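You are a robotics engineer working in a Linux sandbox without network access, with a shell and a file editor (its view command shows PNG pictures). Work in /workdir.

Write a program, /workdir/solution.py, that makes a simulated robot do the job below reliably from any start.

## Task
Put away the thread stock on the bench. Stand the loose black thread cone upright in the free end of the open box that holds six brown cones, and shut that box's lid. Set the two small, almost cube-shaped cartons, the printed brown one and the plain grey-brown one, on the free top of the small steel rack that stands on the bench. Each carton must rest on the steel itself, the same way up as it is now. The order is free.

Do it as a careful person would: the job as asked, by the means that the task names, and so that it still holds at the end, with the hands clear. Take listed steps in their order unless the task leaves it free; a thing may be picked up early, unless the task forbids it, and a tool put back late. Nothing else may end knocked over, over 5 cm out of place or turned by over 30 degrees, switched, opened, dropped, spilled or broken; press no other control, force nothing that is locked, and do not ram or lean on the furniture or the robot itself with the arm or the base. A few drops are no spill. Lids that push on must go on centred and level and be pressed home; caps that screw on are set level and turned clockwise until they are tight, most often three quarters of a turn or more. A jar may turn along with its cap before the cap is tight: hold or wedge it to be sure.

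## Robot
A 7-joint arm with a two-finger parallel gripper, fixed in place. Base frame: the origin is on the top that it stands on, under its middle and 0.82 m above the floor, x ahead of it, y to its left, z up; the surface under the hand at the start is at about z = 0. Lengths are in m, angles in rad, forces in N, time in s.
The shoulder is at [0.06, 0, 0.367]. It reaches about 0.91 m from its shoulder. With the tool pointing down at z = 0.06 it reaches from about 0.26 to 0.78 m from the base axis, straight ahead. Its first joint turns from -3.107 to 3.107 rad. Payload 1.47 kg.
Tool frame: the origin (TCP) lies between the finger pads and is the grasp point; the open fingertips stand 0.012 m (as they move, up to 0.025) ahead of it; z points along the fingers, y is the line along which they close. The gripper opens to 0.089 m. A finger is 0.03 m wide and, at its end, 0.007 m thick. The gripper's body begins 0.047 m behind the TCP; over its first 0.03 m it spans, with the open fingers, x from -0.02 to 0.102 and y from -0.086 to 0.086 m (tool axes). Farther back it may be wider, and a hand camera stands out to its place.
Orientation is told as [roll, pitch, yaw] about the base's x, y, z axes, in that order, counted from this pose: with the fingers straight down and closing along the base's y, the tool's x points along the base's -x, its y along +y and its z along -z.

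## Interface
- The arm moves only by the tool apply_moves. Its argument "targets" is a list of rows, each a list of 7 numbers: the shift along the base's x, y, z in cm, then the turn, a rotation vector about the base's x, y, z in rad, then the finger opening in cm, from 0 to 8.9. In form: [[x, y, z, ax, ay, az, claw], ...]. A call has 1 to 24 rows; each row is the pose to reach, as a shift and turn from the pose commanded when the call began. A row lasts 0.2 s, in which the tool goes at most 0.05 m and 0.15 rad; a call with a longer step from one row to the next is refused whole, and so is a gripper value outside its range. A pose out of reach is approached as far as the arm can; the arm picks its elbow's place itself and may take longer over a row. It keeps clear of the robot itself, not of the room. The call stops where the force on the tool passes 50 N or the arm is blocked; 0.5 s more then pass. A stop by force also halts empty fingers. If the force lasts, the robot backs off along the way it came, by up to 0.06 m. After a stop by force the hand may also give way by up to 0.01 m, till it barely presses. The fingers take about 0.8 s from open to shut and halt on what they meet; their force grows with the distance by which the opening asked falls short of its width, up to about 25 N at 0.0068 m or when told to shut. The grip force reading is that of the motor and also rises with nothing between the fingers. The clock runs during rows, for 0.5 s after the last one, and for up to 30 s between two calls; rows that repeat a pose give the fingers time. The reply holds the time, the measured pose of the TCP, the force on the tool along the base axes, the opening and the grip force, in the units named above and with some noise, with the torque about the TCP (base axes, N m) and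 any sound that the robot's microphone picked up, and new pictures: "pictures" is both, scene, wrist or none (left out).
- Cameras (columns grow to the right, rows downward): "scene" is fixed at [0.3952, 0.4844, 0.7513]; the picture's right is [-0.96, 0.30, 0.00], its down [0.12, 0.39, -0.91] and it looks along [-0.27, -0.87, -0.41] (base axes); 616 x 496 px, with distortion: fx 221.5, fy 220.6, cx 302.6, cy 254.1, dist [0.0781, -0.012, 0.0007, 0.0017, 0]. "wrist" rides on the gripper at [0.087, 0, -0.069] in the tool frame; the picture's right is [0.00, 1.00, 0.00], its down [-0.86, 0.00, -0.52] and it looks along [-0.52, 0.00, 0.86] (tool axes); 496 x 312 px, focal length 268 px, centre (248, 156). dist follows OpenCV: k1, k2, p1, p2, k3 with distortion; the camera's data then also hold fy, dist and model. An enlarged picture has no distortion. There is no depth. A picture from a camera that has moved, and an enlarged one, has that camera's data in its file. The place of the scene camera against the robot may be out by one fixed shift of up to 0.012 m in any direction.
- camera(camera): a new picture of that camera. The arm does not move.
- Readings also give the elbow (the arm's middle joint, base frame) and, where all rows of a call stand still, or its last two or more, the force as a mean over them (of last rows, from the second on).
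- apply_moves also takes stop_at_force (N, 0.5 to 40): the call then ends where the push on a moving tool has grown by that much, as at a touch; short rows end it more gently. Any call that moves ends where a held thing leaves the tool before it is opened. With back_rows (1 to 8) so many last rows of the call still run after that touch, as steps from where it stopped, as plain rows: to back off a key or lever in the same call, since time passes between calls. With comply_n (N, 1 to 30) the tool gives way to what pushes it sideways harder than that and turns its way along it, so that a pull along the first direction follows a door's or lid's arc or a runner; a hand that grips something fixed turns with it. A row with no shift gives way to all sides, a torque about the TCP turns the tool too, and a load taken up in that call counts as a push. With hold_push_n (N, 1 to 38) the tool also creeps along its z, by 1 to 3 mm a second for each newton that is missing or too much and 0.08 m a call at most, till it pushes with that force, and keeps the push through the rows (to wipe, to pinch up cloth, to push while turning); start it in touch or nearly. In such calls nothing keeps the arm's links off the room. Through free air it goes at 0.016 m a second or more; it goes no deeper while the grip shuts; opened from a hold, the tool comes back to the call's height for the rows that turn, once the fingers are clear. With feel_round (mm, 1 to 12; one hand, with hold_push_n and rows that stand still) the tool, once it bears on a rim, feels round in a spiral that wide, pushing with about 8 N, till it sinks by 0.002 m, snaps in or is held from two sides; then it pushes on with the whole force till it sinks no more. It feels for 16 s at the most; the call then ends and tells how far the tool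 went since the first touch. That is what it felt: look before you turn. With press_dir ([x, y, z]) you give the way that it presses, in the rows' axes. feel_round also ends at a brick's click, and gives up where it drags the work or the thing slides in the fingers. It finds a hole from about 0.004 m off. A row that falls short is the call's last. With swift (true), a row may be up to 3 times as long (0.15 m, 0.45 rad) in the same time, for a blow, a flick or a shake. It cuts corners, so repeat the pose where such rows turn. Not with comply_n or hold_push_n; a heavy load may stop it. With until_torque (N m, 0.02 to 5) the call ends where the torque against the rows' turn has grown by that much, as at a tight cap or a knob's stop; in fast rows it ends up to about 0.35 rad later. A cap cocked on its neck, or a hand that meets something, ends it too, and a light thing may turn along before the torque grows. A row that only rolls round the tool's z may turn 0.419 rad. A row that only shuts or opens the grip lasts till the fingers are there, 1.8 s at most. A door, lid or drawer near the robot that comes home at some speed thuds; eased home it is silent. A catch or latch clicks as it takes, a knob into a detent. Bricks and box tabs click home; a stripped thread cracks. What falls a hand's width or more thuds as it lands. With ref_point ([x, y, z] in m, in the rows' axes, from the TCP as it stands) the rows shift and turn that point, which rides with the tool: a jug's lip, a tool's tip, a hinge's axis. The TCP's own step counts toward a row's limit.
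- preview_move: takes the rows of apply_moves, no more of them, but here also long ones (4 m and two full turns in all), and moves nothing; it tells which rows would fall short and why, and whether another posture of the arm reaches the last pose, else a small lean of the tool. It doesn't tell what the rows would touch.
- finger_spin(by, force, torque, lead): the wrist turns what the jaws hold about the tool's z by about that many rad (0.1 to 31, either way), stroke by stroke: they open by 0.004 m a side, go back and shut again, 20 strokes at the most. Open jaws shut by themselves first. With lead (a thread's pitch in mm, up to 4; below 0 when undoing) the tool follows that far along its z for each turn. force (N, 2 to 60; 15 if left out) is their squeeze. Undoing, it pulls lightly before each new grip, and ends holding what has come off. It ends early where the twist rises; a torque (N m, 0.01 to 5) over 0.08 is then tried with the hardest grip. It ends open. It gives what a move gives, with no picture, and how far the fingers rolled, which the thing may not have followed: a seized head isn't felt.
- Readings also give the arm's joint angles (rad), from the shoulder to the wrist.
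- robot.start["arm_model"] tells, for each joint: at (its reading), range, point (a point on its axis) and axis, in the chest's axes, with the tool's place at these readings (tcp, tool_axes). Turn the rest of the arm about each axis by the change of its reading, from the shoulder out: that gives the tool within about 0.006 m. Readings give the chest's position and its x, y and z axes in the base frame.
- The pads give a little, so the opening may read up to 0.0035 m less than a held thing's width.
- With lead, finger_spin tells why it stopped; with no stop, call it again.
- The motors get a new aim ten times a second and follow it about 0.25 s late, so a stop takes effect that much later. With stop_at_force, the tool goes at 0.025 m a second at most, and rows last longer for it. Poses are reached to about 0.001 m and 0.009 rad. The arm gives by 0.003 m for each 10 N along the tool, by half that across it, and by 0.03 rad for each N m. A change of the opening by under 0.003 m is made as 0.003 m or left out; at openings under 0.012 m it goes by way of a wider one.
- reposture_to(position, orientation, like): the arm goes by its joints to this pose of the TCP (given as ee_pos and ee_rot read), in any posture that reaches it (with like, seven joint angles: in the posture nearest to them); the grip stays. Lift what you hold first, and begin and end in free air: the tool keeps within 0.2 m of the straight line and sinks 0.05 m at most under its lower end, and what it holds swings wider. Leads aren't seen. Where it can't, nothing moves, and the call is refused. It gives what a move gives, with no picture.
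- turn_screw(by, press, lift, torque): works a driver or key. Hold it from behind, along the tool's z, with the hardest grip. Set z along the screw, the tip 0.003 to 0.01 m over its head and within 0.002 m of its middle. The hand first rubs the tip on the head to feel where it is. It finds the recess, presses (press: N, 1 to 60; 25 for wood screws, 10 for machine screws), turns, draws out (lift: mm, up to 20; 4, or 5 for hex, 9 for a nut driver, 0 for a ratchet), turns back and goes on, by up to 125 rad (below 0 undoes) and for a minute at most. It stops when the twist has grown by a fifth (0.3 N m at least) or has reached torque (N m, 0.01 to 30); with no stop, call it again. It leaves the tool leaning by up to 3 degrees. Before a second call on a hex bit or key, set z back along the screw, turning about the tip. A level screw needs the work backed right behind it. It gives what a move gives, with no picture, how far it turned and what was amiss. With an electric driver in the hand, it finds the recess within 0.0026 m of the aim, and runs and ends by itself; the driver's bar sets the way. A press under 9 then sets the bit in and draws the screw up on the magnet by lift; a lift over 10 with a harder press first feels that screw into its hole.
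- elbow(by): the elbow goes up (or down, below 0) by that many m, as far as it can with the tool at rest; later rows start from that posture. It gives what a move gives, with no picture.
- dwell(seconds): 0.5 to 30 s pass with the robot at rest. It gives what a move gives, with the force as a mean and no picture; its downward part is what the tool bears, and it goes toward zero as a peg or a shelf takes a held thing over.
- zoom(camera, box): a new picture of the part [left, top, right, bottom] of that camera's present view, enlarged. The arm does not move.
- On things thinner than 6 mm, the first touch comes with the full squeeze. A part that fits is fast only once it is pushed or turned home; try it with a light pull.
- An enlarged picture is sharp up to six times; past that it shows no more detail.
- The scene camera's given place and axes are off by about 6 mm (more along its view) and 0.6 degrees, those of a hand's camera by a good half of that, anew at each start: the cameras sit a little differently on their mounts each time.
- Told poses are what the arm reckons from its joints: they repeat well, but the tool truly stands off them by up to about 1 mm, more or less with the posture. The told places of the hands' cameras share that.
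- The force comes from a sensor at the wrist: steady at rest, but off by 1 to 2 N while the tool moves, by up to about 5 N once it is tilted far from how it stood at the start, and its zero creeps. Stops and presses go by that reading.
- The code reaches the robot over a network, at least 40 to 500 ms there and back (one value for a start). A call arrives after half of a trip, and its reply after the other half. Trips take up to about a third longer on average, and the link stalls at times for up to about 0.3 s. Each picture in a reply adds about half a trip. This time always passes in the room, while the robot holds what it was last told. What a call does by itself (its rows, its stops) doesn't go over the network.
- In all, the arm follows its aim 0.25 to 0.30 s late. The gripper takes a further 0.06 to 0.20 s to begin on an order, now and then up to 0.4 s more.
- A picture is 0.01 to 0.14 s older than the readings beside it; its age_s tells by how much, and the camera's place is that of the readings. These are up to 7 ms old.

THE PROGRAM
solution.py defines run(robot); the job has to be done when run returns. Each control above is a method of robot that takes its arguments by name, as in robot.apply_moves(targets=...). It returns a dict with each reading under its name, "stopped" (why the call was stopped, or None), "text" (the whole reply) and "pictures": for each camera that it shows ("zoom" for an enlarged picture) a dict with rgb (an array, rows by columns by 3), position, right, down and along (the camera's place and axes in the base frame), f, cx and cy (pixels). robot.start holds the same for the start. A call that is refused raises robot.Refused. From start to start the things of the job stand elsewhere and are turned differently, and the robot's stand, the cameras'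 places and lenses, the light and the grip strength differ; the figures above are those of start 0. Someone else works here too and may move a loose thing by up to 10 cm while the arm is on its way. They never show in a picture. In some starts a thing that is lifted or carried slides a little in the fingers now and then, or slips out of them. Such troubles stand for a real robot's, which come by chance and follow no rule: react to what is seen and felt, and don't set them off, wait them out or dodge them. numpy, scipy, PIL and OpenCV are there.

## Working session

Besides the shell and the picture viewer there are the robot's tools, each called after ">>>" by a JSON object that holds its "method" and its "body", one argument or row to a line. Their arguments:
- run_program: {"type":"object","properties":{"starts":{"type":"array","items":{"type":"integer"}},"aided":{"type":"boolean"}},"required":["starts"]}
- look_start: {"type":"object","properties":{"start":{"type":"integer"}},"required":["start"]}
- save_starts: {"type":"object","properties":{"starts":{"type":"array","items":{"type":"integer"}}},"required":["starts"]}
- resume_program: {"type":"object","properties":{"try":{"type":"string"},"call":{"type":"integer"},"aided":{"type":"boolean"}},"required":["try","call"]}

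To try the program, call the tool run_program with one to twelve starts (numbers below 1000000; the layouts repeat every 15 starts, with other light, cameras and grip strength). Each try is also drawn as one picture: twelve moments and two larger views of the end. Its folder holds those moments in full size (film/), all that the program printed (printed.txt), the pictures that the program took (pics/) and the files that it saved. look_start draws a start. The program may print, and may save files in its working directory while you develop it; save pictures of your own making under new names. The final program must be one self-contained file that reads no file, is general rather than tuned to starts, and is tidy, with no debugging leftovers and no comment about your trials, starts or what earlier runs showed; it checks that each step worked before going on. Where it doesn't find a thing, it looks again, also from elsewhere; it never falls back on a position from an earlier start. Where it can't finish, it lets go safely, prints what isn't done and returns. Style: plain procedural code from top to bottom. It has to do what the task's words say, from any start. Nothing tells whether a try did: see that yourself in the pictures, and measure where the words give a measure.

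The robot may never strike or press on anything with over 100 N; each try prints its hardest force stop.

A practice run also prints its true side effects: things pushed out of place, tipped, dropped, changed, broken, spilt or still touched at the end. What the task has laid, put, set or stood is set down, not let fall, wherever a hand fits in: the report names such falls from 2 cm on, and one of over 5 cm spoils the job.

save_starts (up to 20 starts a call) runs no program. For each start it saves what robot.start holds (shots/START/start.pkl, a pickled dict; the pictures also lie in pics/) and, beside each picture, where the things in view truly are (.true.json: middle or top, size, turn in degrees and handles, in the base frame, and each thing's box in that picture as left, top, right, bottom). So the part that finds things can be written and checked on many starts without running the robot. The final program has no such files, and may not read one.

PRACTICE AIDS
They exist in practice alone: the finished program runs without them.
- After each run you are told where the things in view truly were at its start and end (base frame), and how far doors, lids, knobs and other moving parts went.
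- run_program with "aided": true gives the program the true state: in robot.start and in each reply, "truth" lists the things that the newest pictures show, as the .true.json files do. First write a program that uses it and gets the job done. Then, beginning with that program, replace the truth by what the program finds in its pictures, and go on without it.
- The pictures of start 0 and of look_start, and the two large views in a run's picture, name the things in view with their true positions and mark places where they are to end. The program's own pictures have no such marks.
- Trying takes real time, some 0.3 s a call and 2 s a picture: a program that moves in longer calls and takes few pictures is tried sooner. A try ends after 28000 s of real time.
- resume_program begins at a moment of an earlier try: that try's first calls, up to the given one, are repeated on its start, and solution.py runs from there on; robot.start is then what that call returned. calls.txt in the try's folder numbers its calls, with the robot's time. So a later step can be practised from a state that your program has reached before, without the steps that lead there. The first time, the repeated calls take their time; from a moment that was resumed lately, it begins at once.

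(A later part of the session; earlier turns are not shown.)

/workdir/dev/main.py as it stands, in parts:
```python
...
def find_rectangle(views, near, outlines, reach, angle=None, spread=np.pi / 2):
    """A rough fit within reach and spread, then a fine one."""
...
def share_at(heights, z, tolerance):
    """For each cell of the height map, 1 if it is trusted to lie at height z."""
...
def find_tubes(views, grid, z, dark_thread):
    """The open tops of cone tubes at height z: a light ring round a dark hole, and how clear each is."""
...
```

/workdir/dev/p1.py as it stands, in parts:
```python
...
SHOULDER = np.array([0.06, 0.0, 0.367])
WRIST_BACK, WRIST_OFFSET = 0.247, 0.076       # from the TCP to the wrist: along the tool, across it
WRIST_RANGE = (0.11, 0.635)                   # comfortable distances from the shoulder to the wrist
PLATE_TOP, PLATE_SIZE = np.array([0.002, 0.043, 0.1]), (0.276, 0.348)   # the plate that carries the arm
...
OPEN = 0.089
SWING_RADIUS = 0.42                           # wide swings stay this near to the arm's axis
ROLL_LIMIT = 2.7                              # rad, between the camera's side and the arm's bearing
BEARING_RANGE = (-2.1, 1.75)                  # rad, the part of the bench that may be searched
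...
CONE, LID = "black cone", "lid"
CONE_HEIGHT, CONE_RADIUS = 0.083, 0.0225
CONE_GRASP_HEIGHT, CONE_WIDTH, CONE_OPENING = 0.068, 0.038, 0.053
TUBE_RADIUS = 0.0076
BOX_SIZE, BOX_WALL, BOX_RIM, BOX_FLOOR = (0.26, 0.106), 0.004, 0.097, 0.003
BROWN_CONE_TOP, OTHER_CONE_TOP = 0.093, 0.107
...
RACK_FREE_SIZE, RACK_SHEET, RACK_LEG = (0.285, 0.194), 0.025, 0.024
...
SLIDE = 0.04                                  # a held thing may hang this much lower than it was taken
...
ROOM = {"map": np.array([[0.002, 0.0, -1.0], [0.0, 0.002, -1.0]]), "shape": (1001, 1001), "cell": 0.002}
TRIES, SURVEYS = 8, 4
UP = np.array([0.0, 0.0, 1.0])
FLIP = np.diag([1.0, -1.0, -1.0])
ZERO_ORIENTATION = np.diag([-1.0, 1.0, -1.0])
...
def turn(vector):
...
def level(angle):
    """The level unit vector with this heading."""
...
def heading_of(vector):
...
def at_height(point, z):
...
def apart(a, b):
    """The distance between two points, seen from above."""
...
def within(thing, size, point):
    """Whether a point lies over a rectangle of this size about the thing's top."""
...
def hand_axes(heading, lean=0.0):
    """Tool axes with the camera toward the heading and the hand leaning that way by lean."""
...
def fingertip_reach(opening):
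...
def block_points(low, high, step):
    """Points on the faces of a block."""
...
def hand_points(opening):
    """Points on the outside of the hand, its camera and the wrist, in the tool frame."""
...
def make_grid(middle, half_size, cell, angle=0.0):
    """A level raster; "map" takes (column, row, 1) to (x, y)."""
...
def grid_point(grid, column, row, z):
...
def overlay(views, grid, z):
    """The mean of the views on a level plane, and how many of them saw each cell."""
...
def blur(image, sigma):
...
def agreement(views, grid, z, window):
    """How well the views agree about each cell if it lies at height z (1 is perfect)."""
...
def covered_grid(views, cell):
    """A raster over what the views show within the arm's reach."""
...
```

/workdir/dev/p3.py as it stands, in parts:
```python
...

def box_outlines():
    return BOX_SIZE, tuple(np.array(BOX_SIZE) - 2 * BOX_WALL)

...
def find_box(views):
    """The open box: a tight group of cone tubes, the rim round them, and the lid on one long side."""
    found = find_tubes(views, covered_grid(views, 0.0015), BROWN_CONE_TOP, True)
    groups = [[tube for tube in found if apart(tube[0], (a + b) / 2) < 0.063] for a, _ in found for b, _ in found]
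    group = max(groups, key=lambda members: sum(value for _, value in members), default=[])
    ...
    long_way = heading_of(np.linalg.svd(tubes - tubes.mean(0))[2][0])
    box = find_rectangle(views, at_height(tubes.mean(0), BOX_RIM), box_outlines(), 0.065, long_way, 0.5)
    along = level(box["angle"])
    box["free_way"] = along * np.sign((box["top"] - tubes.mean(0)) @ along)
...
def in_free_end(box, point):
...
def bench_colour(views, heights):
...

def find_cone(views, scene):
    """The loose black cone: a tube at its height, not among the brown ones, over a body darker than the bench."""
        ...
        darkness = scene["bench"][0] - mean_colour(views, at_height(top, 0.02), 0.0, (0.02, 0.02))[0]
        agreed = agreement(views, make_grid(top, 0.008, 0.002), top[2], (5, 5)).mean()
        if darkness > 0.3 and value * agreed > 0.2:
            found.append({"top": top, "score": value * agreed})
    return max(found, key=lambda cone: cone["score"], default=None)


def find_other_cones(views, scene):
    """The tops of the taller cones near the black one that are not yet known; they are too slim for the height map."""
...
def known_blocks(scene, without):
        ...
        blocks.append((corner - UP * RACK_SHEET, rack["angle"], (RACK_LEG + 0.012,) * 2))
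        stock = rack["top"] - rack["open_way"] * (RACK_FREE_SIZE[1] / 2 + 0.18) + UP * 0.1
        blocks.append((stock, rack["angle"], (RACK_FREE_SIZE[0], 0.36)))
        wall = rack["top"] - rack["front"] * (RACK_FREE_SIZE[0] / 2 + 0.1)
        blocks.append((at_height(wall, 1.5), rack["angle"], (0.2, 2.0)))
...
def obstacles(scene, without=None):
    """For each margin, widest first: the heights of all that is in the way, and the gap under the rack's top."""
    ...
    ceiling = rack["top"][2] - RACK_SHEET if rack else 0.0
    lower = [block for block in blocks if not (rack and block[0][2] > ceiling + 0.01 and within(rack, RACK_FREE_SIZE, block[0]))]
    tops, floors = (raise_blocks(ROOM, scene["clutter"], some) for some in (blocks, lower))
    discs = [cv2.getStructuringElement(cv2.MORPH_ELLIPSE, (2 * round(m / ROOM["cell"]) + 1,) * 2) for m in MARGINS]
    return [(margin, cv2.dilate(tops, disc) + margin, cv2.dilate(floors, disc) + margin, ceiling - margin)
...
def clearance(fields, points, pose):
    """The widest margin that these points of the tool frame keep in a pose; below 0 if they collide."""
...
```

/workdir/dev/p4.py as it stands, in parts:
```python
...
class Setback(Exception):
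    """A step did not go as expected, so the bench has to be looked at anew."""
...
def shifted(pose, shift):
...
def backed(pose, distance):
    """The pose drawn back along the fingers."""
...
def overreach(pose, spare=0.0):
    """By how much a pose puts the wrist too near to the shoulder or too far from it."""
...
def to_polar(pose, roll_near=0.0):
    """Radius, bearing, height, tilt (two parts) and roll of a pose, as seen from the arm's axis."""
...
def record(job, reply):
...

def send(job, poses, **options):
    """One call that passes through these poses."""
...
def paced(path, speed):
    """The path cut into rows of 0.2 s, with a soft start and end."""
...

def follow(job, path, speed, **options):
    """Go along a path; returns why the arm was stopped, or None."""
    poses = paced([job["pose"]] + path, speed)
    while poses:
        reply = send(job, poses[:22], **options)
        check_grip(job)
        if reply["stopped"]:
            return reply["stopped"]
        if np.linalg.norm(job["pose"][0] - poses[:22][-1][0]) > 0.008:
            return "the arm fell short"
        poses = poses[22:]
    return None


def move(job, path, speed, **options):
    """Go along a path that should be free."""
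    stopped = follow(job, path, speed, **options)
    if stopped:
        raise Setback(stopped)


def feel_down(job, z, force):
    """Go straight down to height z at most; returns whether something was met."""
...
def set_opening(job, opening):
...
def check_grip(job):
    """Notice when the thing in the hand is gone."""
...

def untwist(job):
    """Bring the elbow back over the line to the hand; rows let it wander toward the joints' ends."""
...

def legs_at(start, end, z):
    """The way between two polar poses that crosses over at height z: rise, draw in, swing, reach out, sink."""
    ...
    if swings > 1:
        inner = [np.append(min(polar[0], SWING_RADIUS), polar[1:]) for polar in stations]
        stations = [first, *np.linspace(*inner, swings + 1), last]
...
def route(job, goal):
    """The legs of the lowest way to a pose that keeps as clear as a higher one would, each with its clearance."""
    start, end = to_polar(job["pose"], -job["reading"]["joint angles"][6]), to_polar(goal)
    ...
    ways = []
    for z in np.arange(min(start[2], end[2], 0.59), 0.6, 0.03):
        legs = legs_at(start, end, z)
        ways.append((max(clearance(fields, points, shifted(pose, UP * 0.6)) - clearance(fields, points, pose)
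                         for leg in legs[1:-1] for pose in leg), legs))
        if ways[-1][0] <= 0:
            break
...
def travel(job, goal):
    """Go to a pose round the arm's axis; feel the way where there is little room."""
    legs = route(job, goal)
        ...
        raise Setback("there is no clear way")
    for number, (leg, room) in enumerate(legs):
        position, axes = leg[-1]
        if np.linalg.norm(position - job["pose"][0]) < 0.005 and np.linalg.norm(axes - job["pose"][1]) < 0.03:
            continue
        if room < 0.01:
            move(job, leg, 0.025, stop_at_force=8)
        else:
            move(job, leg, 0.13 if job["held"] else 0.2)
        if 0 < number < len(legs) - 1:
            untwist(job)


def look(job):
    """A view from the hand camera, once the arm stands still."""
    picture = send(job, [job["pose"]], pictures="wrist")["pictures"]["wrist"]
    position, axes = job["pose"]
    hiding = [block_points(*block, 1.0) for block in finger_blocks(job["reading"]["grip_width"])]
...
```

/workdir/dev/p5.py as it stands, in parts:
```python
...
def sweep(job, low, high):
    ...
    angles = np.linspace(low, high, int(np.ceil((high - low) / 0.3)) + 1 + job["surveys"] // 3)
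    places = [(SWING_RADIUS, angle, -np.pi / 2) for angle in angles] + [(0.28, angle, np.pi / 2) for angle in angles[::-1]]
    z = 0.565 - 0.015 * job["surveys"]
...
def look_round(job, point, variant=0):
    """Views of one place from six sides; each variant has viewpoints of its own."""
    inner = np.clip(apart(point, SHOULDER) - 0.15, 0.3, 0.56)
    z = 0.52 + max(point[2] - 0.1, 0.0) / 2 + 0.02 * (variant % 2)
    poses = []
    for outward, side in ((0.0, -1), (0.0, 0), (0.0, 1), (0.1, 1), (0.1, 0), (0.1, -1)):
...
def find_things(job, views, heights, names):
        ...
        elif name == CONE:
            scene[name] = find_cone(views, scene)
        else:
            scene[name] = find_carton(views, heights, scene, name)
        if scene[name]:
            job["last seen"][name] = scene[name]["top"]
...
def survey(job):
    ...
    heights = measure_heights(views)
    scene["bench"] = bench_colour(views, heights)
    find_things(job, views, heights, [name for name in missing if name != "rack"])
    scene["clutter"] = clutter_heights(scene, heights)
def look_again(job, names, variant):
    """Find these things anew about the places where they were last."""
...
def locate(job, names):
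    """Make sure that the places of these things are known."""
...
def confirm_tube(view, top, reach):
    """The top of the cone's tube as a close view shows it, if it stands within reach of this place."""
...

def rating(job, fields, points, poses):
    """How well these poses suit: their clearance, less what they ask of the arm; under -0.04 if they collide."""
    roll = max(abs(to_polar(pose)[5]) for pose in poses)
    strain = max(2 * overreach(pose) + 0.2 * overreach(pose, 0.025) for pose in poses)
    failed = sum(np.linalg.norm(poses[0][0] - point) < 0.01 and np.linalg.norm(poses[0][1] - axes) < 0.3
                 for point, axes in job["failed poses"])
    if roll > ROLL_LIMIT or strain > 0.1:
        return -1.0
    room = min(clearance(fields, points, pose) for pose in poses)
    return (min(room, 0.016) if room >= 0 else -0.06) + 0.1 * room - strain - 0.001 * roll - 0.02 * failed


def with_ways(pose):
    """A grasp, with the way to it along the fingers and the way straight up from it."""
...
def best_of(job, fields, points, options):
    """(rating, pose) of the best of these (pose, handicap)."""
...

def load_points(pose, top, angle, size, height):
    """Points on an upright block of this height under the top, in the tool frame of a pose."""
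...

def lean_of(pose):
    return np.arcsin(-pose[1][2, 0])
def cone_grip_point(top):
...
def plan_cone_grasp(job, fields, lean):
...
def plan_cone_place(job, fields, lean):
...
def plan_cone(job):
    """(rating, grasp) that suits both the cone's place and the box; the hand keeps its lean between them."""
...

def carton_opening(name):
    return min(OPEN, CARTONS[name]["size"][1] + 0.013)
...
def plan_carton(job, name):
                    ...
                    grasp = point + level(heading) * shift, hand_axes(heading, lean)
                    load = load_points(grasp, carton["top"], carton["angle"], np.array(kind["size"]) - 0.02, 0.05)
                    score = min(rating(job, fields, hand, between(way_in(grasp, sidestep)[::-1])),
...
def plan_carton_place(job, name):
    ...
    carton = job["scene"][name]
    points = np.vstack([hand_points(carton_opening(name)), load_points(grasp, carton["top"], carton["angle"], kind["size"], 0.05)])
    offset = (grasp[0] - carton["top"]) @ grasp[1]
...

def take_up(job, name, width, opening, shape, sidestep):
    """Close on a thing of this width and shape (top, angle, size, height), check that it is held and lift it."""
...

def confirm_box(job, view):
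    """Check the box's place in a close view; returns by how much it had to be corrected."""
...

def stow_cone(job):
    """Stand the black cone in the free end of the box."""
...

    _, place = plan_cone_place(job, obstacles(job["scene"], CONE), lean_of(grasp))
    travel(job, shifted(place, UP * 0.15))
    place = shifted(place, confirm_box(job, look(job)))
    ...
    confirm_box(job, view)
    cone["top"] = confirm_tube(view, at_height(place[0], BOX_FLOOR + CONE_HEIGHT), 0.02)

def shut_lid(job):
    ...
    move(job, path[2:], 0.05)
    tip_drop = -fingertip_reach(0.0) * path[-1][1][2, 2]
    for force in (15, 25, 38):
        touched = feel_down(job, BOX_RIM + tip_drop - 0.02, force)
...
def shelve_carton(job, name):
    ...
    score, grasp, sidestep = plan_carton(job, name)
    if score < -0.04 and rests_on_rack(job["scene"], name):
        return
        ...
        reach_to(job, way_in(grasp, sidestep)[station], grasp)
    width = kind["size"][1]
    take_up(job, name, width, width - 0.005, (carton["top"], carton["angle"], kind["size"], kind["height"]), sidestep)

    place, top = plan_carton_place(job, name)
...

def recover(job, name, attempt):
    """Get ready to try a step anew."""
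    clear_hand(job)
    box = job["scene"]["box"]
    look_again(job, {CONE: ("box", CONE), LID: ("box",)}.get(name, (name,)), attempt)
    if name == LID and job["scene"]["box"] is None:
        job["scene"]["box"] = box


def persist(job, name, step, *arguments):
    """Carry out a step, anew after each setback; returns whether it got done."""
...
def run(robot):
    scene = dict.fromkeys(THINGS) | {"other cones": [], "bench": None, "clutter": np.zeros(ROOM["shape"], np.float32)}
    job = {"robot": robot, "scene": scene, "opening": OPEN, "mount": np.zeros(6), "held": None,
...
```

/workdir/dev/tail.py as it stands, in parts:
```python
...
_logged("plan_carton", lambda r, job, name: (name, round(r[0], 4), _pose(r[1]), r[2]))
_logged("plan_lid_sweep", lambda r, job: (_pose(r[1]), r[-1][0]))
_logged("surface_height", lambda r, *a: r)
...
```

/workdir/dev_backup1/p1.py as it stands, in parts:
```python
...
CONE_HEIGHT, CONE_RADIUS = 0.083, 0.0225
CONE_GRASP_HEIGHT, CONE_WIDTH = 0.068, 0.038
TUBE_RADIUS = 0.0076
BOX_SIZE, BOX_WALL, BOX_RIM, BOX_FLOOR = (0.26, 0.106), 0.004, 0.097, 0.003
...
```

```bash
cd /workdir/dev && cat > ed.py <<'E'
def sub(f,a,b):
    s=open('/workdir/dev/'+f).read(); assert s.count(a)==1,(f,a,s.count(a)); open('/workdir/dev/'+f,'w').write(s.replace(a,b))
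def between(f,a,b,new):
    s=open('/workdir/dev/'+f).read(); i=s.index(a); j=s.index(b,i+1) if b else len(s); open('/workdir/dev/'+f,'w').write(s[:i]+new+s[j:])
E
python3 - <<'E'
from ed import *
sub('p1.py','WRIST_RANGE = (0.11, 0.635) ','WRIST_RANGE = (0.14, 0.64)  ')
sub('p1.py','SWING_RADIUS = 0.42                           # wide swings stay this near to the arm\'s axis\n','SWING_RADII = (0.32, 0.42)                    # wide swings keep within these distances from the arm\'s axis\n')
sub('p1.py','ROLL_LIMIT = 2.7                              # rad, between','EASY_ROLL = 2.6                               # rad, between')
sub('p1.py','TUBE_RADIUS = 0.0076\n','LYING_HEIGHT, LYING_TILT = 0.019, 1.675       # its middle and its axis (rad from upright) when it has fallen over\nTUBE_RADIUS = 0.0076\n')

# ---- p3
sub('p3.py','''def find_other_cones(''','''def find_lying_cone(views, scene, near):
    """The black cone on its side near a place: a dark tapered body between the light ends of its tube."""
    grid = make_grid(near, 0.24, 0.0015)
    colour, seen = overlay(views, grid, LYING_HEIGHT)
    light = np.where(seen > 0.05, np.clip(colour[..., 0] - scene["bench"][0], -0.8, 0.5), 0).astype(np.float32)
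    offsets = np.dstack(np.meshgrid(*[np.arange(-42, 43) * grid["cell"]] * 2))
    best = {"score": 0.72}
    for angle in np.radians(np.arange(0, 360, 4)):
        along, across = offsets @ level(angle)[:2], abs(offsets @ level(angle + np.pi / 2)[:2])
        body = (abs(along + 0.001) < 0.033) & (across < 0.019 - 0.1 * along)
        tube = ((abs(along - 0.037) < 0.005) & (across < 0.009)) | ((abs(along + 0.038) < 0.004) & (across < 0.021))
        fit = cv2.matchTemplate(light, np.float32(0.6 * tube - body), cv2.TM_CCOEFF_NORMED,
                                mask=np.float32((abs(along) < 0.05) & (across < 0.033)))
        dark = cv2.matchTemplate(light, np.float32(body / body.sum()), cv2.TM_CCORR) < -0.3
        _, score, _, (column, row) = cv2.minMaxLoc(np.where(dark & np.isfinite(fit), fit, 0))
        if score > best["score"]:
            best = {"score": score, "top": grid_point(grid, column + 42, row + 42, 2 * LYING_HEIGHT), "angle": angle}
    return best if "top" in best else None


def find_other_cones(''')
sub('p3.py','''        stock = rack["top"] - rack["open_way"] * (RACK_FREE_SIZE[1] / 2 + 0.18) + UP * 0.1
        blocks.append((stock, rack["angle"], (RACK_FREE_SIZE[0], 0.36)))
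''','''        for beyond, width in ((0.07, 0.14), (0.25, 0.22)):
            stock = rack["top"] - rack["open_way"] * (RACK_FREE_SIZE[1] / 2 + beyond) + UP * 0.1
            blocks.append((stock, rack["angle"], (RACK_FREE_SIZE[0], width)))
''')
sub('p3.py','''    lower = [block for block in blocks if not (rack and block[0][2] > ceiling + 0.01 and within(rack, RACK_FREE_SIZE, block[0]))]
''','''    lower = [block for block in blocks
             if not (rack and block[0][2] > ceiling + 0.01 and within(rack, np.add(RACK_FREE_SIZE, (0, 0.28)), block[0]))]
''')
sub('p3.py','''    box = find_rectangle(views, at_height(tubes.mean(0), BOX_RIM), box_outlines(), 0.065, long_way, 0.5)
''','''    box = find_rectangle(views, at_height(tubes.mean(0), BOX_RIM), box_outlines(), 0.065, long_way, 0.5)
''')
sub('p3.py','''    found = find_tubes(views, covered_grid(views, 0.0015), BROWN_CONE_TOP, True)
''','''    found = [(top, value) for top, value in find_tubes(views, covered_grid(views, 0.0015), BROWN_CONE_TOP, True)
             if sharpness(views, top) > 0.3]
''')
sub('p3.py','''        agreed = agreement(views, make_grid(top, 0.008, 0.002), top[2], (5, 5)).mean()
        if darkness > 0.3 and value * agreed > 0.2:
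            found.append({"top": top, "score": value * agreed})
''','''        score = value * sharpness(views, top)
        if darkness > 0.3 and score > 0.2:
            found.append({"top": top, "score": score})
''')
sub('p3.py','''def box_outlines(''','''def sharpness(views, point):
    """How well the views agree that something small lies at this point."""
    return agreement(views, make_grid(point, 0.008, 0.002), point[2], (5, 5)).mean()


def box_outlines(''')
sub('p3.py','''def find_cone(''','''def bare_spots(heights):
    """Places where the bench top is plainly seen to be free."""
    bare = cv2.blur(share_at(heights, 0.0, 0.007), (25, 25))[::12, ::12]
    return [grid_point(heights["grid"], 12 * column, 12 * row, 0.0) for row, column in np.argwhere(bare > 0.6)]


def find_cone(''')

# ---- p4
between('p4.py','def follow(','def move(','''def follow(job, path, speed, **options):
    """Go along a path; returns why the arm was stopped, or None."""
    poses = paced([job["pose"]] + path, speed)
    while poses:
        rows, poses = poses[:22], poses[22:]
        for _ in range(2):
            stopped = send(job, rows, **options)["stopped"]
            check_grip(job)
            gap = np.linalg.norm(job["pose"][0] - rows[-1][0])
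            if stopped or gap > 0.03:
                return stopped or "the arm fell short"
            if gap < 0.005:
                break
            rows = paced([job["pose"], rows[-1]], max(speed, 0.02))
        else:
            return "the arm fell short"
    return None


''')
sub('p4.py','inner = [np.append(min(polar[0], SWING_RADIUS), polar[1:]) for polar in stations]','inner = [np.append(np.clip(polar[0], *SWING_RADII), polar[1:]) for polar in stations]')
sub('p4.py','''    """The legs of the lowest way to a pose that keeps as clear as a higher one would, each with its clearance."""''','''    """The legs of the lowest way to a pose that leaves enough room, each with its clearance."""''')
sub('p4.py','''        ways.append((max(clearance(fields, points, shifted(pose, UP * 0.6)) - clearance(fields, points, pose)
                         for leg in legs[1:-1] for pose in leg), legs))
''','''        lack = max(min(0.014, clearance(fields, points, shifted(pose, UP * 0.6))) - clearance(fields, points, pose)
                   for leg in legs[1:-1] for pose in leg)
        ways.append((lack, legs))
''')
sub('p4.py','if ways[-1][0] <= 0:','if lack <= 0:')
sub('p4.py','np.arange(min(start[2], end[2], 0.59), 0.6, 0.03)','np.arange(min(start[2], end[2], 0.59), 0.6, 0.02)')
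between('p4.py','def untwist(','def legs_at(','''def twisted(job):
    return abs(job["reading"]["joint angles"][2]) > 0.2


def untwist(job):
    """Bring the elbow back over the line to the hand; rows let it wander toward the joints' ends."""
    position, axes = job["pose"]
    orientation = Rotation.from_matrix(axes @ ZERO_ORIENTATION).as_euler("xyz")
    with suppress(job["robot"].Refused):
        for _ in range(4):
            joints = np.array(job["reading"]["joint angles"])
            if twisted(job):
                joints[[0, 2]] += np.clip(1.4 * joints[2], -0.5, 0.5) * np.array([1, -1])
                record(job, job["robot"].reposture_to(position=position.tolist(), orientation=orientation.tolist(),
                                                      like=joints.clip(-3.0, 3.0).tolist()))
                check_grip(job)


''')
between('p4.py','''    for number, (leg, room) in enumerate(legs):''','def look(','''    for number, (leg, room) in enumerate(legs):
        crossing = 0 < number < len(legs) - 1
        while leg and not at_pose(job, leg[-1]):
            if crossing:
                untwist(job)
            count = 4 if crossing and twisted(job) else len(leg)
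            if room < 0.01:
                move(job, leg[:count], 0.025, stop_at_force=8)
            else:
                move(job, leg[:count], 0.13 if job["held"] else 0.2)
            leg = leg[count:]
        if number == len(legs) - 2:
            untwist(job)


''')
sub('p4.py','''def send(''','''def at_pose(job, pose):
    return np.linalg.norm(pose[0] - job["pose"][0]) < 0.004 and np.linalg.norm(pose[1] - job["pose"][1]) < 0.03


def send(''')
sub('p4.py','''    """Go to a pose round the arm's axis; feel the way where there is little room."""''','''    """Go to a pose round the arm's axis, by touch where room is short, in small steps while the arm is twisted."""''')

# ---- p5
sub('p5.py','[(SWING_RADIUS, angle, -np.pi / 2)','[(SWING_RADII[1], angle, -np.pi / 2)')
sub('p5.py','inner = np.clip(apart(point, SHOULDER) - 0.15, 0.3, 0.56)','inner = np.clip(apart(point, SHOULDER) - 0.15, 0.33, 0.56)')
sub('p5.py','''    z = 0.52 + max(point[2] - 0.1, 0.0) / 2 + 0.02 * (variant % 2)
''','''    z = 0.52 + max(point[2] - 0.1, 0.0) / 2 + 0.02 * (variant % 2)
''')
sub('p5.py','''            scene[name] = find_cone(views, scene)
''','''            scene[name] = find_cone(views, scene)
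            if scene[name] is None and name in job["last seen"]:
                scene[name] = find_lying_cone(views, scene, job["last seen"][name])
''')
sub('p5.py','''    scene["bench"] = bench_colour(views, heights)
''','''    scene["bench"], scene["bare spots"] = bench_colour(views, heights), bare_spots(heights)
''')
between('p5.py','def rating(','def with_ways(','''def rating(job, fields, points, poses):
    """How well these poses suit: their clearance, less what they ask of the arm; under HOPELESS if they will not do."""
    roll = max(abs(to_polar(pose)[5]) for pose in poses)
    strain = max(6 * overreach(pose) + 0.2 * overreach(pose, 0.025) for pose in poses)
    strain += 0.001 * roll + 0.015 * max(0.0, roll - EASY_ROLL)
    strain += 0.02 * sum(np.linalg.norm(poses[0][0] - point) < 0.015 and np.linalg.norm(poses[0][1] - axes) < 0.3
                         for point, axes in job["failed poses"])
    room = min(clearance(fields, points, pose) for pose in poses) if strain < 0.2 else -1.0
    return (min(room, 0.016) if room >= 0 else -0.06) + 0.1 * room - strain


''')
sub('p1.py','TRIES, SURVEYS = 8, 4\n','HOPELESS = -0.04                              # poses rated lower collide or are out of reach\nTRIES, SURVEYS = 8, 4\n')
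between('p5.py','def load_points(','def lean_of(','''def in_hand(pose, points):
    return (points - pose[0]) @ pose[1]


def carton_points(carton, size, depth):
    """Points on a block of this size from a carton's top down to this depth."""
    points = block_points((-size[0] / 2, -size[1] / 2, -depth), (size[0] / 2, size[1] / 2, 0.0), 0.012)
    return carton["top"] + points @ turn(UP * carton["angle"]).T


def cone_points(cone):
    """Points on the black cone as it stands or lies."""
    points = np.array([radius * level(angle) + UP * (z - CONE_HEIGHT / 2) for angle in np.arange(12) * np.pi / 6
                       for z, radius in ((0.0, CONE_RADIUS), (0.035, 0.019), (0.072, 0.016), (CONE_HEIGHT, TUBE_RADIUS))])
    if is_lying(cone):
        return at_height(cone["top"], LYING_HEIGHT) + points @ turn(level(cone["angle"] + np.pi / 2) * LYING_TILT).T
    return cone["top"] + points - UP * CONE_HEIGHT / 2


def is_lying(cone):
    return "angle" in cone


''')
sub('p5.py','''def carton_opening(''','''def plan_cone_rescue(job):
    """(grasp, lean to set it down with) for a cone that lies or is too far off to go straight into the box."""
    cone, fields = job["scene"][CONE], obstacles(job["scene"], CONE)
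    if not is_lying(cone):
        _, grasp = max((plan_cone_grasp(job, fields, lean) for lean in np.arange(-0.8, 0.61, 0.1)), key=lambda plan: plan[0])
        return grasp, lean_of(grasp)
    plans = []
    for side in (1, -1):
        for lean in np.arange(-1.15, 0.71, 0.1):
            axes = hand_axes(heading_of(side * level(cone["angle"])), lean)
            lowest = (hand_points(CONE_WIDTH) @ axes.T)[:, 2].min()
            grasp = at_height(cone["top"], 0.0065 - lowest), axes
            upright_lean = lean - side * LYING_TILT
            rightable = -1.35 < upright_lean < 0.7
            score = rating(job, fields, hand_points(LYING_OPENING), with_ways(grasp)) - 0.5 * max(0.0, grasp[0][2] - 0.033)
            plans.append((score + 0.02 * rightable - 0.004 * abs(lean), grasp, upright_lean if rightable else lean))
    return max(plans, key=lambda plan: plan[0])[1:]


def plan_cone_parking(job, lean):
    """A pose with this lean that sets the held cone on a bare part of the bench, within easy reach."""
    scene, load = job["scene"], job["held"]["own points"]
    z = -(load @ hand_axes(0.0, lean).T)[:, 2].min()
    handy = scene["box"]["top"] + scene["box"]["front"] * 0.17
    spots = sorted((spot for spot in scene["bare spots"] if 0.4 < apart(spot, SHOULDER) < 0.62), key=lambda spot: apart(spot, handy))
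    if not spots:
        raise Setback("there is no bare spot on the bench")
    room = block_points((-0.05, -0.05, 0.03 - z), (0.05, 0.05, 0.05 - z), 0.02) @ hand_axes(0.0, lean)
    return best_of(job, obstacles(scene, CONE), np.vstack([hand_points(LYING_OPENING), room]),
                   [((at_height(spot, z), hand_axes(heading, lean)), 0.01 * apart(spot, handy))
                    for spot in spots[:16] for heading in np.radians(np.arange(0, 360, 30))])[1]


def carton_opening(''')
sub('p1.py','CONE_GRASP_HEIGHT, CONE_WIDTH, CONE_OPENING = 0.068, 0.038, 0.053','CONE_GRASP_HEIGHT, CONE_WIDTH = 0.068, 0.038\nCONE_OPENING, LYING_OPENING = 0.053, 0.064')
sub('p5.py','load = load_points(grasp, carton["top"], carton["angle"], np.array(kind["size"]) - 0.02, 0.05)','load = in_hand(grasp, carton_points(carton, np.array(kind["size"]) - 0.02, 0.05))')
sub('p5.py','load_points(grasp, carton["top"], carton["angle"], kind["size"], 0.05)])','in_hand(grasp, carton_points(carton, kind["size"], 0.05))])')
between('p5.py','def take_up(','def confirm_box(','''def take_up(job, name, width, squeeze, points, sidestep):
    """Close on a thing of this width and shape, check that it is held and lift it."""
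    grasp, opening = job["pose"], job["opening"]
    set_opening(job, width - squeeze)
    job["held"] = {"name": name, "least width": width - 0.012, "opening": opening, "grasp": grasp,
                   "home": shifted(grasp, sidestep), "own points": in_hand(grasp, points),
                   "points": in_hand(grasp, np.vstack([points, points - UP * SLIDE]))}
    check_grip(job)
    move(job, way_out(grasp, sidestep), 0.08)
    job["way back"] = []


def let_go(job):
    """Open the fingers as wide as they came and rise from the thing."""
    held, job["held"] = job["held"], None
    job["last seen"][held["name"]] = job["pose"][0]
    set_opening(job, held["opening"])
    move(job, [shifted(job["pose"], UP * 0.07)], 0.05)


def set_down(job, place):
    """Lower what is held by touch until it stands at this pose, and let go."""
    touched = feel_down(job, place[0][2] - 0.018, 3)
    if not touched or job["pose"][0][2] > place[0][2] + SLIDE + 0.005:
        job["failed poses"].append(place)
        raise Setback(f"the {job['held']['name']} did not come to rest at the expected height")
    let_go(job)


''')
between('p5.py','def stow_cone(','''    _, place = plan_cone_place(job, obstacles(job["scene"], CONE), lean_of(grasp))''','''def take_cone(job, grasp):
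    cone = job["scene"][CONE]
    set_opening(job, LYING_OPENING if is_lying(cone) else CONE_OPENING)
    travel(job, backed(grasp, 0.15))
    for distance in (0.07, 0.0):
        if not is_lying(cone):
            cone["top"] = confirm_tube(look(job), cone["top"], 0.012)
            grasp = cone_grip_point(cone["top"]), grasp[1]
        reach_to(job, backed(grasp, distance), grasp)
    take_up(job, CONE, CONE_WIDTH, 0.018, cone_points(cone), np.zeros(3))


def rescue_cone(job):
    """Bring the cone to a bare part of the bench, upright if the grasp allows it, and find it there."""
    grasp, lean = plan_cone_rescue(job)
    take_cone(job, grasp)
    place = plan_cone_parking(job, lean)
    travel(job, shifted(place, UP * (SLIDE + 0.04)))
    set_down(job, place)
    look_again(job, (CONE,), 0)
    locate(job, (CONE,))


def stow_cone(job):
    """Stand the black cone in the free end of the box."""
    scene = job["scene"]
    locate(job, ("box", CONE))
    for _ in range(3):
        score, grasp = (-1.0, None) if is_lying(scene[CONE]) else plan_cone(job)
        if score > HOPELESS / 2:
            break
        if in_free_end(scene["box"], scene[CONE]["top"]) and not is_lying(scene[CONE]):
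            return
        rescue_cone(job)
    else:
        raise Setback(f"no grasp takes the {CONE} into the box")
    take_cone(job, grasp)

''')
sub('p5.py','''    cone["top"] = confirm_tube(view, at_height(place[0], BOX_FLOOR + CONE_HEIGHT), 0.02)''','''    scene[CONE]["top"] = confirm_tube(view, at_height(place[0], BOX_FLOOR + CONE_HEIGHT), 0.02)''')
sub('p5.py','''plan_cone_place(job, obstacles(job["scene"], CONE), lean_of(grasp))
    travel''','''plan_cone_place(job, obstacles(scene, CONE), lean_of(grasp))
    travel''')
sub('p5.py','if score < -0.04 and rests_on_rack','if score < HOPELESS and rests_on_rack')
sub('p5.py','''    width = kind["size"][1]
    take_up(job, name, width, width - 0.005, (carton["top"], carton["angle"], kind["size"], kind["height"]), sidestep)
''','''    take_up(job, name, kind["size"][1], 0.005, carton_points(carton, kind["size"], kind["height"]), sidestep)
''')
sub('p5.py','''    tip_drop = -fingertip_reach(0.0) * path[-1][1][2, 2]
''','''    tip_drop = -(hand_points(0.0) @ path[-1][1].T)[:, 2].min()
''')
between('p5.py','def recover(','def persist(','''def recover(job, name, attempt):
    """Get ready to try a step anew; a box whose lid hides the cones keeps its known place."""
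    clear_hand(job)
    box = job["scene"]["box"]
    look_again(job, {CONE: ("box", CONE), LID: ("box",)}.get(name, (name,)), attempt)
    if name == LID and (job["scene"]["box"] is None or apart(job["scene"]["box"]["top"], box["top"]) > 0.15):
        job["scene"]["box"], job["last seen"]["box"] = box, box["top"]


''')
sub('p5.py','{"other cones": [], "bench": None, "clutter": np.zeros(ROOM["shape"], np.float32)}','{"other cones": [], "bare spots": [], "clutter": np.zeros(ROOM["shape"], np.float32)}')
sub('tail.py','_logged("plan_lid_sweep"','_logged("plan_cone_rescue", lambda r, job: (_pose(r[0]), r[1]))\n_logged("plan_cone_parking", lambda r, job, lean: _pose(r))\n_logged("plan_lid_sweep"')
E
sh build.sh; cd ..; python3 dev/d10.py; cat > dev/d12.py <<'E'
import sys; sys.path.insert(0,'dev')
from d2 import *
np.set_printoptions(precision=3,suppress=True,linewidth=200)
P='runs/009_start3/pics/'
v0,m,hm=get(3); sc={'bench':M.bench_colour(v0,hm)}
fs=[f for f in sorted(glob.glob(P+'*wrist.png')) if 200<=int(os.path.basename(f)[:3])<=243]
views=[view_of(load(f),m,0.0) for f in fs]
c=np.array([.12,.75,.019])
for vs in (views[-3:],views[-6:],v0[-3:],v0):
    t=time.time(); print(M.find_lying_cone(vs,sc,c),time.time()-t)
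for s in (0,2,3,7,11,12,14):
    views,m,hm=get(s); b=M.find_box(views); sp=M.bare_spots(hm)
    T=M.find_tubes(views, M.covered_grid(views, 0.0015), M.BROWN_CONE_TOP, True)
    print(s,len(sp),[(round(v,2),round(float(M.sharpness(views,p)),2)) for p,v in T if M.within(b,M.BOX_SIZE,p)],max([float(M.sharpness(views,p)) for p,v in T if not M.within(b,M.BOX_SIZE,p)],default=0))
    handy=b['top']+b['front']*.17; sp=sorted((q for q in sp if .4<M.apart(q,M.SHOULDER)<.62),key=lambda q:M.apart(q,handy)); print('   ',len(sp),[q[:2].round(2).tolist() for q in sp[:16:3]])
E
python3 dev/d12.py
```

```text
1339 main.py
== 0
 cone 0.0062 [ 0.55  -0.12   0.068] head=-60 lean=-0.00 roll=-0.81
  print 0.0177 [ 0.163 -0.221  0.075] head=-49 lean=-0.00 roll=0.28 [0. 0. 0.] 0.0 | [ 0.12  -0.528  0.345] head=0 lean=-0.00 roll=1.46 1.5
  plain 0.0043 [ 0.04 -0.22  0.06] head=90 lean=-0.10 roll=-3.05 [0. 0. 0.] 0.0 | [ 0.12  -0.406  0.33 ] head=0 lean=-0.10 roll=1.42 2.9
== 3
 cone 0.0016 [0.12  0.75  0.068] head=-120 lean=0.20 roll=2.70
  print 0.0186 [0.22  0.41  0.075] head=90 lean=-0.00 roll=0.37 [-0.  0.  0.] 0.0 | [0.528 0.32  0.345] head=90 lean=-0.00 roll=0.97 1.4
  plain 0.014 [0.205 0.272 0.06 ] head=149 lean=-0.20 roll=1.52 [-0.  0.  0.] 0.0 | [0.406 0.32  0.33 ] head=90 lean=-0.20 roll=0.82 1.1
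== 7
 cone 0.0023 [0.12  0.25  0.068] head=90 lean=-0.00 roll=0.24
  print 0.0021 [ 0.234 -0.1    0.075] head=164 lean=-0.10 roll=-2.90 [-0.  0.  0.] 0.01 | [ 0.528 -0.17   0.345] head=-90 lean=-0.10 roll=-1.22 3.1
  plain 0.0167 [ 0.21 -0.24  0.06] head=171 lean=-0.00 roll=-2.29 [-0.  0.  0.] 0.0 | [ 0.406 -0.18   0.33 ] head=-90 lean=-0.00 roll=-1.09 1.7
  print -0.0044 [0.278 0.36  0.075] head=90 lean=-0.20 roll=0.54 [-0.04  0.    0.  ] 0.01 | [0.528 0.31  0.345] head=90 lean=-0.20 roll=0.99 4.9
None 1.7559447288513184
None 1.5745270252227783
None 1.6566054821014404
{'score': 0.7533748149871826, 'top': array([0.126, 0.747, 0.038]), 'angle': np.float64(5.026548245743669)} 1.917271375656128
0 144 [(1.17, 0.79), (1.1, 0.78), (1.06, 0.81), (1.05, 0.83), (1.04, 0.74), (0.92, 0.76)] 0.549114465713501
    35 [[0.49, -0.09], [0.54, -0.09], [0.54, -0.04], [0.49, 0.01], [0.59, 0.01], [0.63, -0.04]]
2 110 [(1.29, 0.82), (1.24, 0.86), (1.21, 0.85), (1.21, 0.85), (1.15, 0.84), (1.12, 0.83)] 0.5582494139671326
    30 [[0.46, -0.1], [0.51, -0.05], [0.56, -0.05], [0.6, -0.05], [0.6, -0.01], [0.46, 0.09]]
3 88 [(0.54, 0.89), (0.53, 0.93), (0.53, 0.92), (0.51, 0.89), (0.51, 0.87), (0.4, 0.83)] 0.5103635191917419
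    34 [[0.08, 0.61], [0.08, 0.57], [-0.01, 0.61], [0.13, 0.52], [0.18, 0.52], [0.08, 0.47]]
7 88 [(1.36, 0.89), (1.24, 0.87), (1.24, 0.88), (1.21, 0.79), (1.09, 0.78), (1.04, 0.8)] 0.7894850373268127
    48 [[0.07, 0.41], [0.07, 0.45], [-0.07, 0.41], [0.07, 0.5], [0.41, 0.36], [0.45, 0.12]]
11 153 [(1.12, 0.87), (1.1, 0.86), (1.09, 0.86), (1.0, 0.83), (0.96, 0.83), (0.94, 0.79)] 0.6064216494560242
    41 [[0.45, -0.11], [0.45, -0.16], [0.55, -0.06], [0.6, -0.11], [0.6, -0.01], [0.65, -0.06]]
12 114 [(0.88, 0.87), (0.87, 0.89), (0.87, 0.9), (0.84, 0.89), (0.81, 0.88), (0.72, 0.88)] 0.6429898738861084
    29 [[0.46, -0.11], [0.5, -0.01], [0.5, 0.04], [0.55, 0.04], [0.5, 0.08], [0.55, 0.08]]
14 136 [(0.81, 0.92), (0.8, 0.92), (0.77, 0.92), (0.76, 0.91), (0.7, 0.9), (0.68, 0.91)] 0.5572807192802429
    40 [[0.49, -0.11], [0.53, -0.11], [0.53, -0.15], [0.53, -0.01], [0.49, 0.04], [0.63, -0.06]]
```

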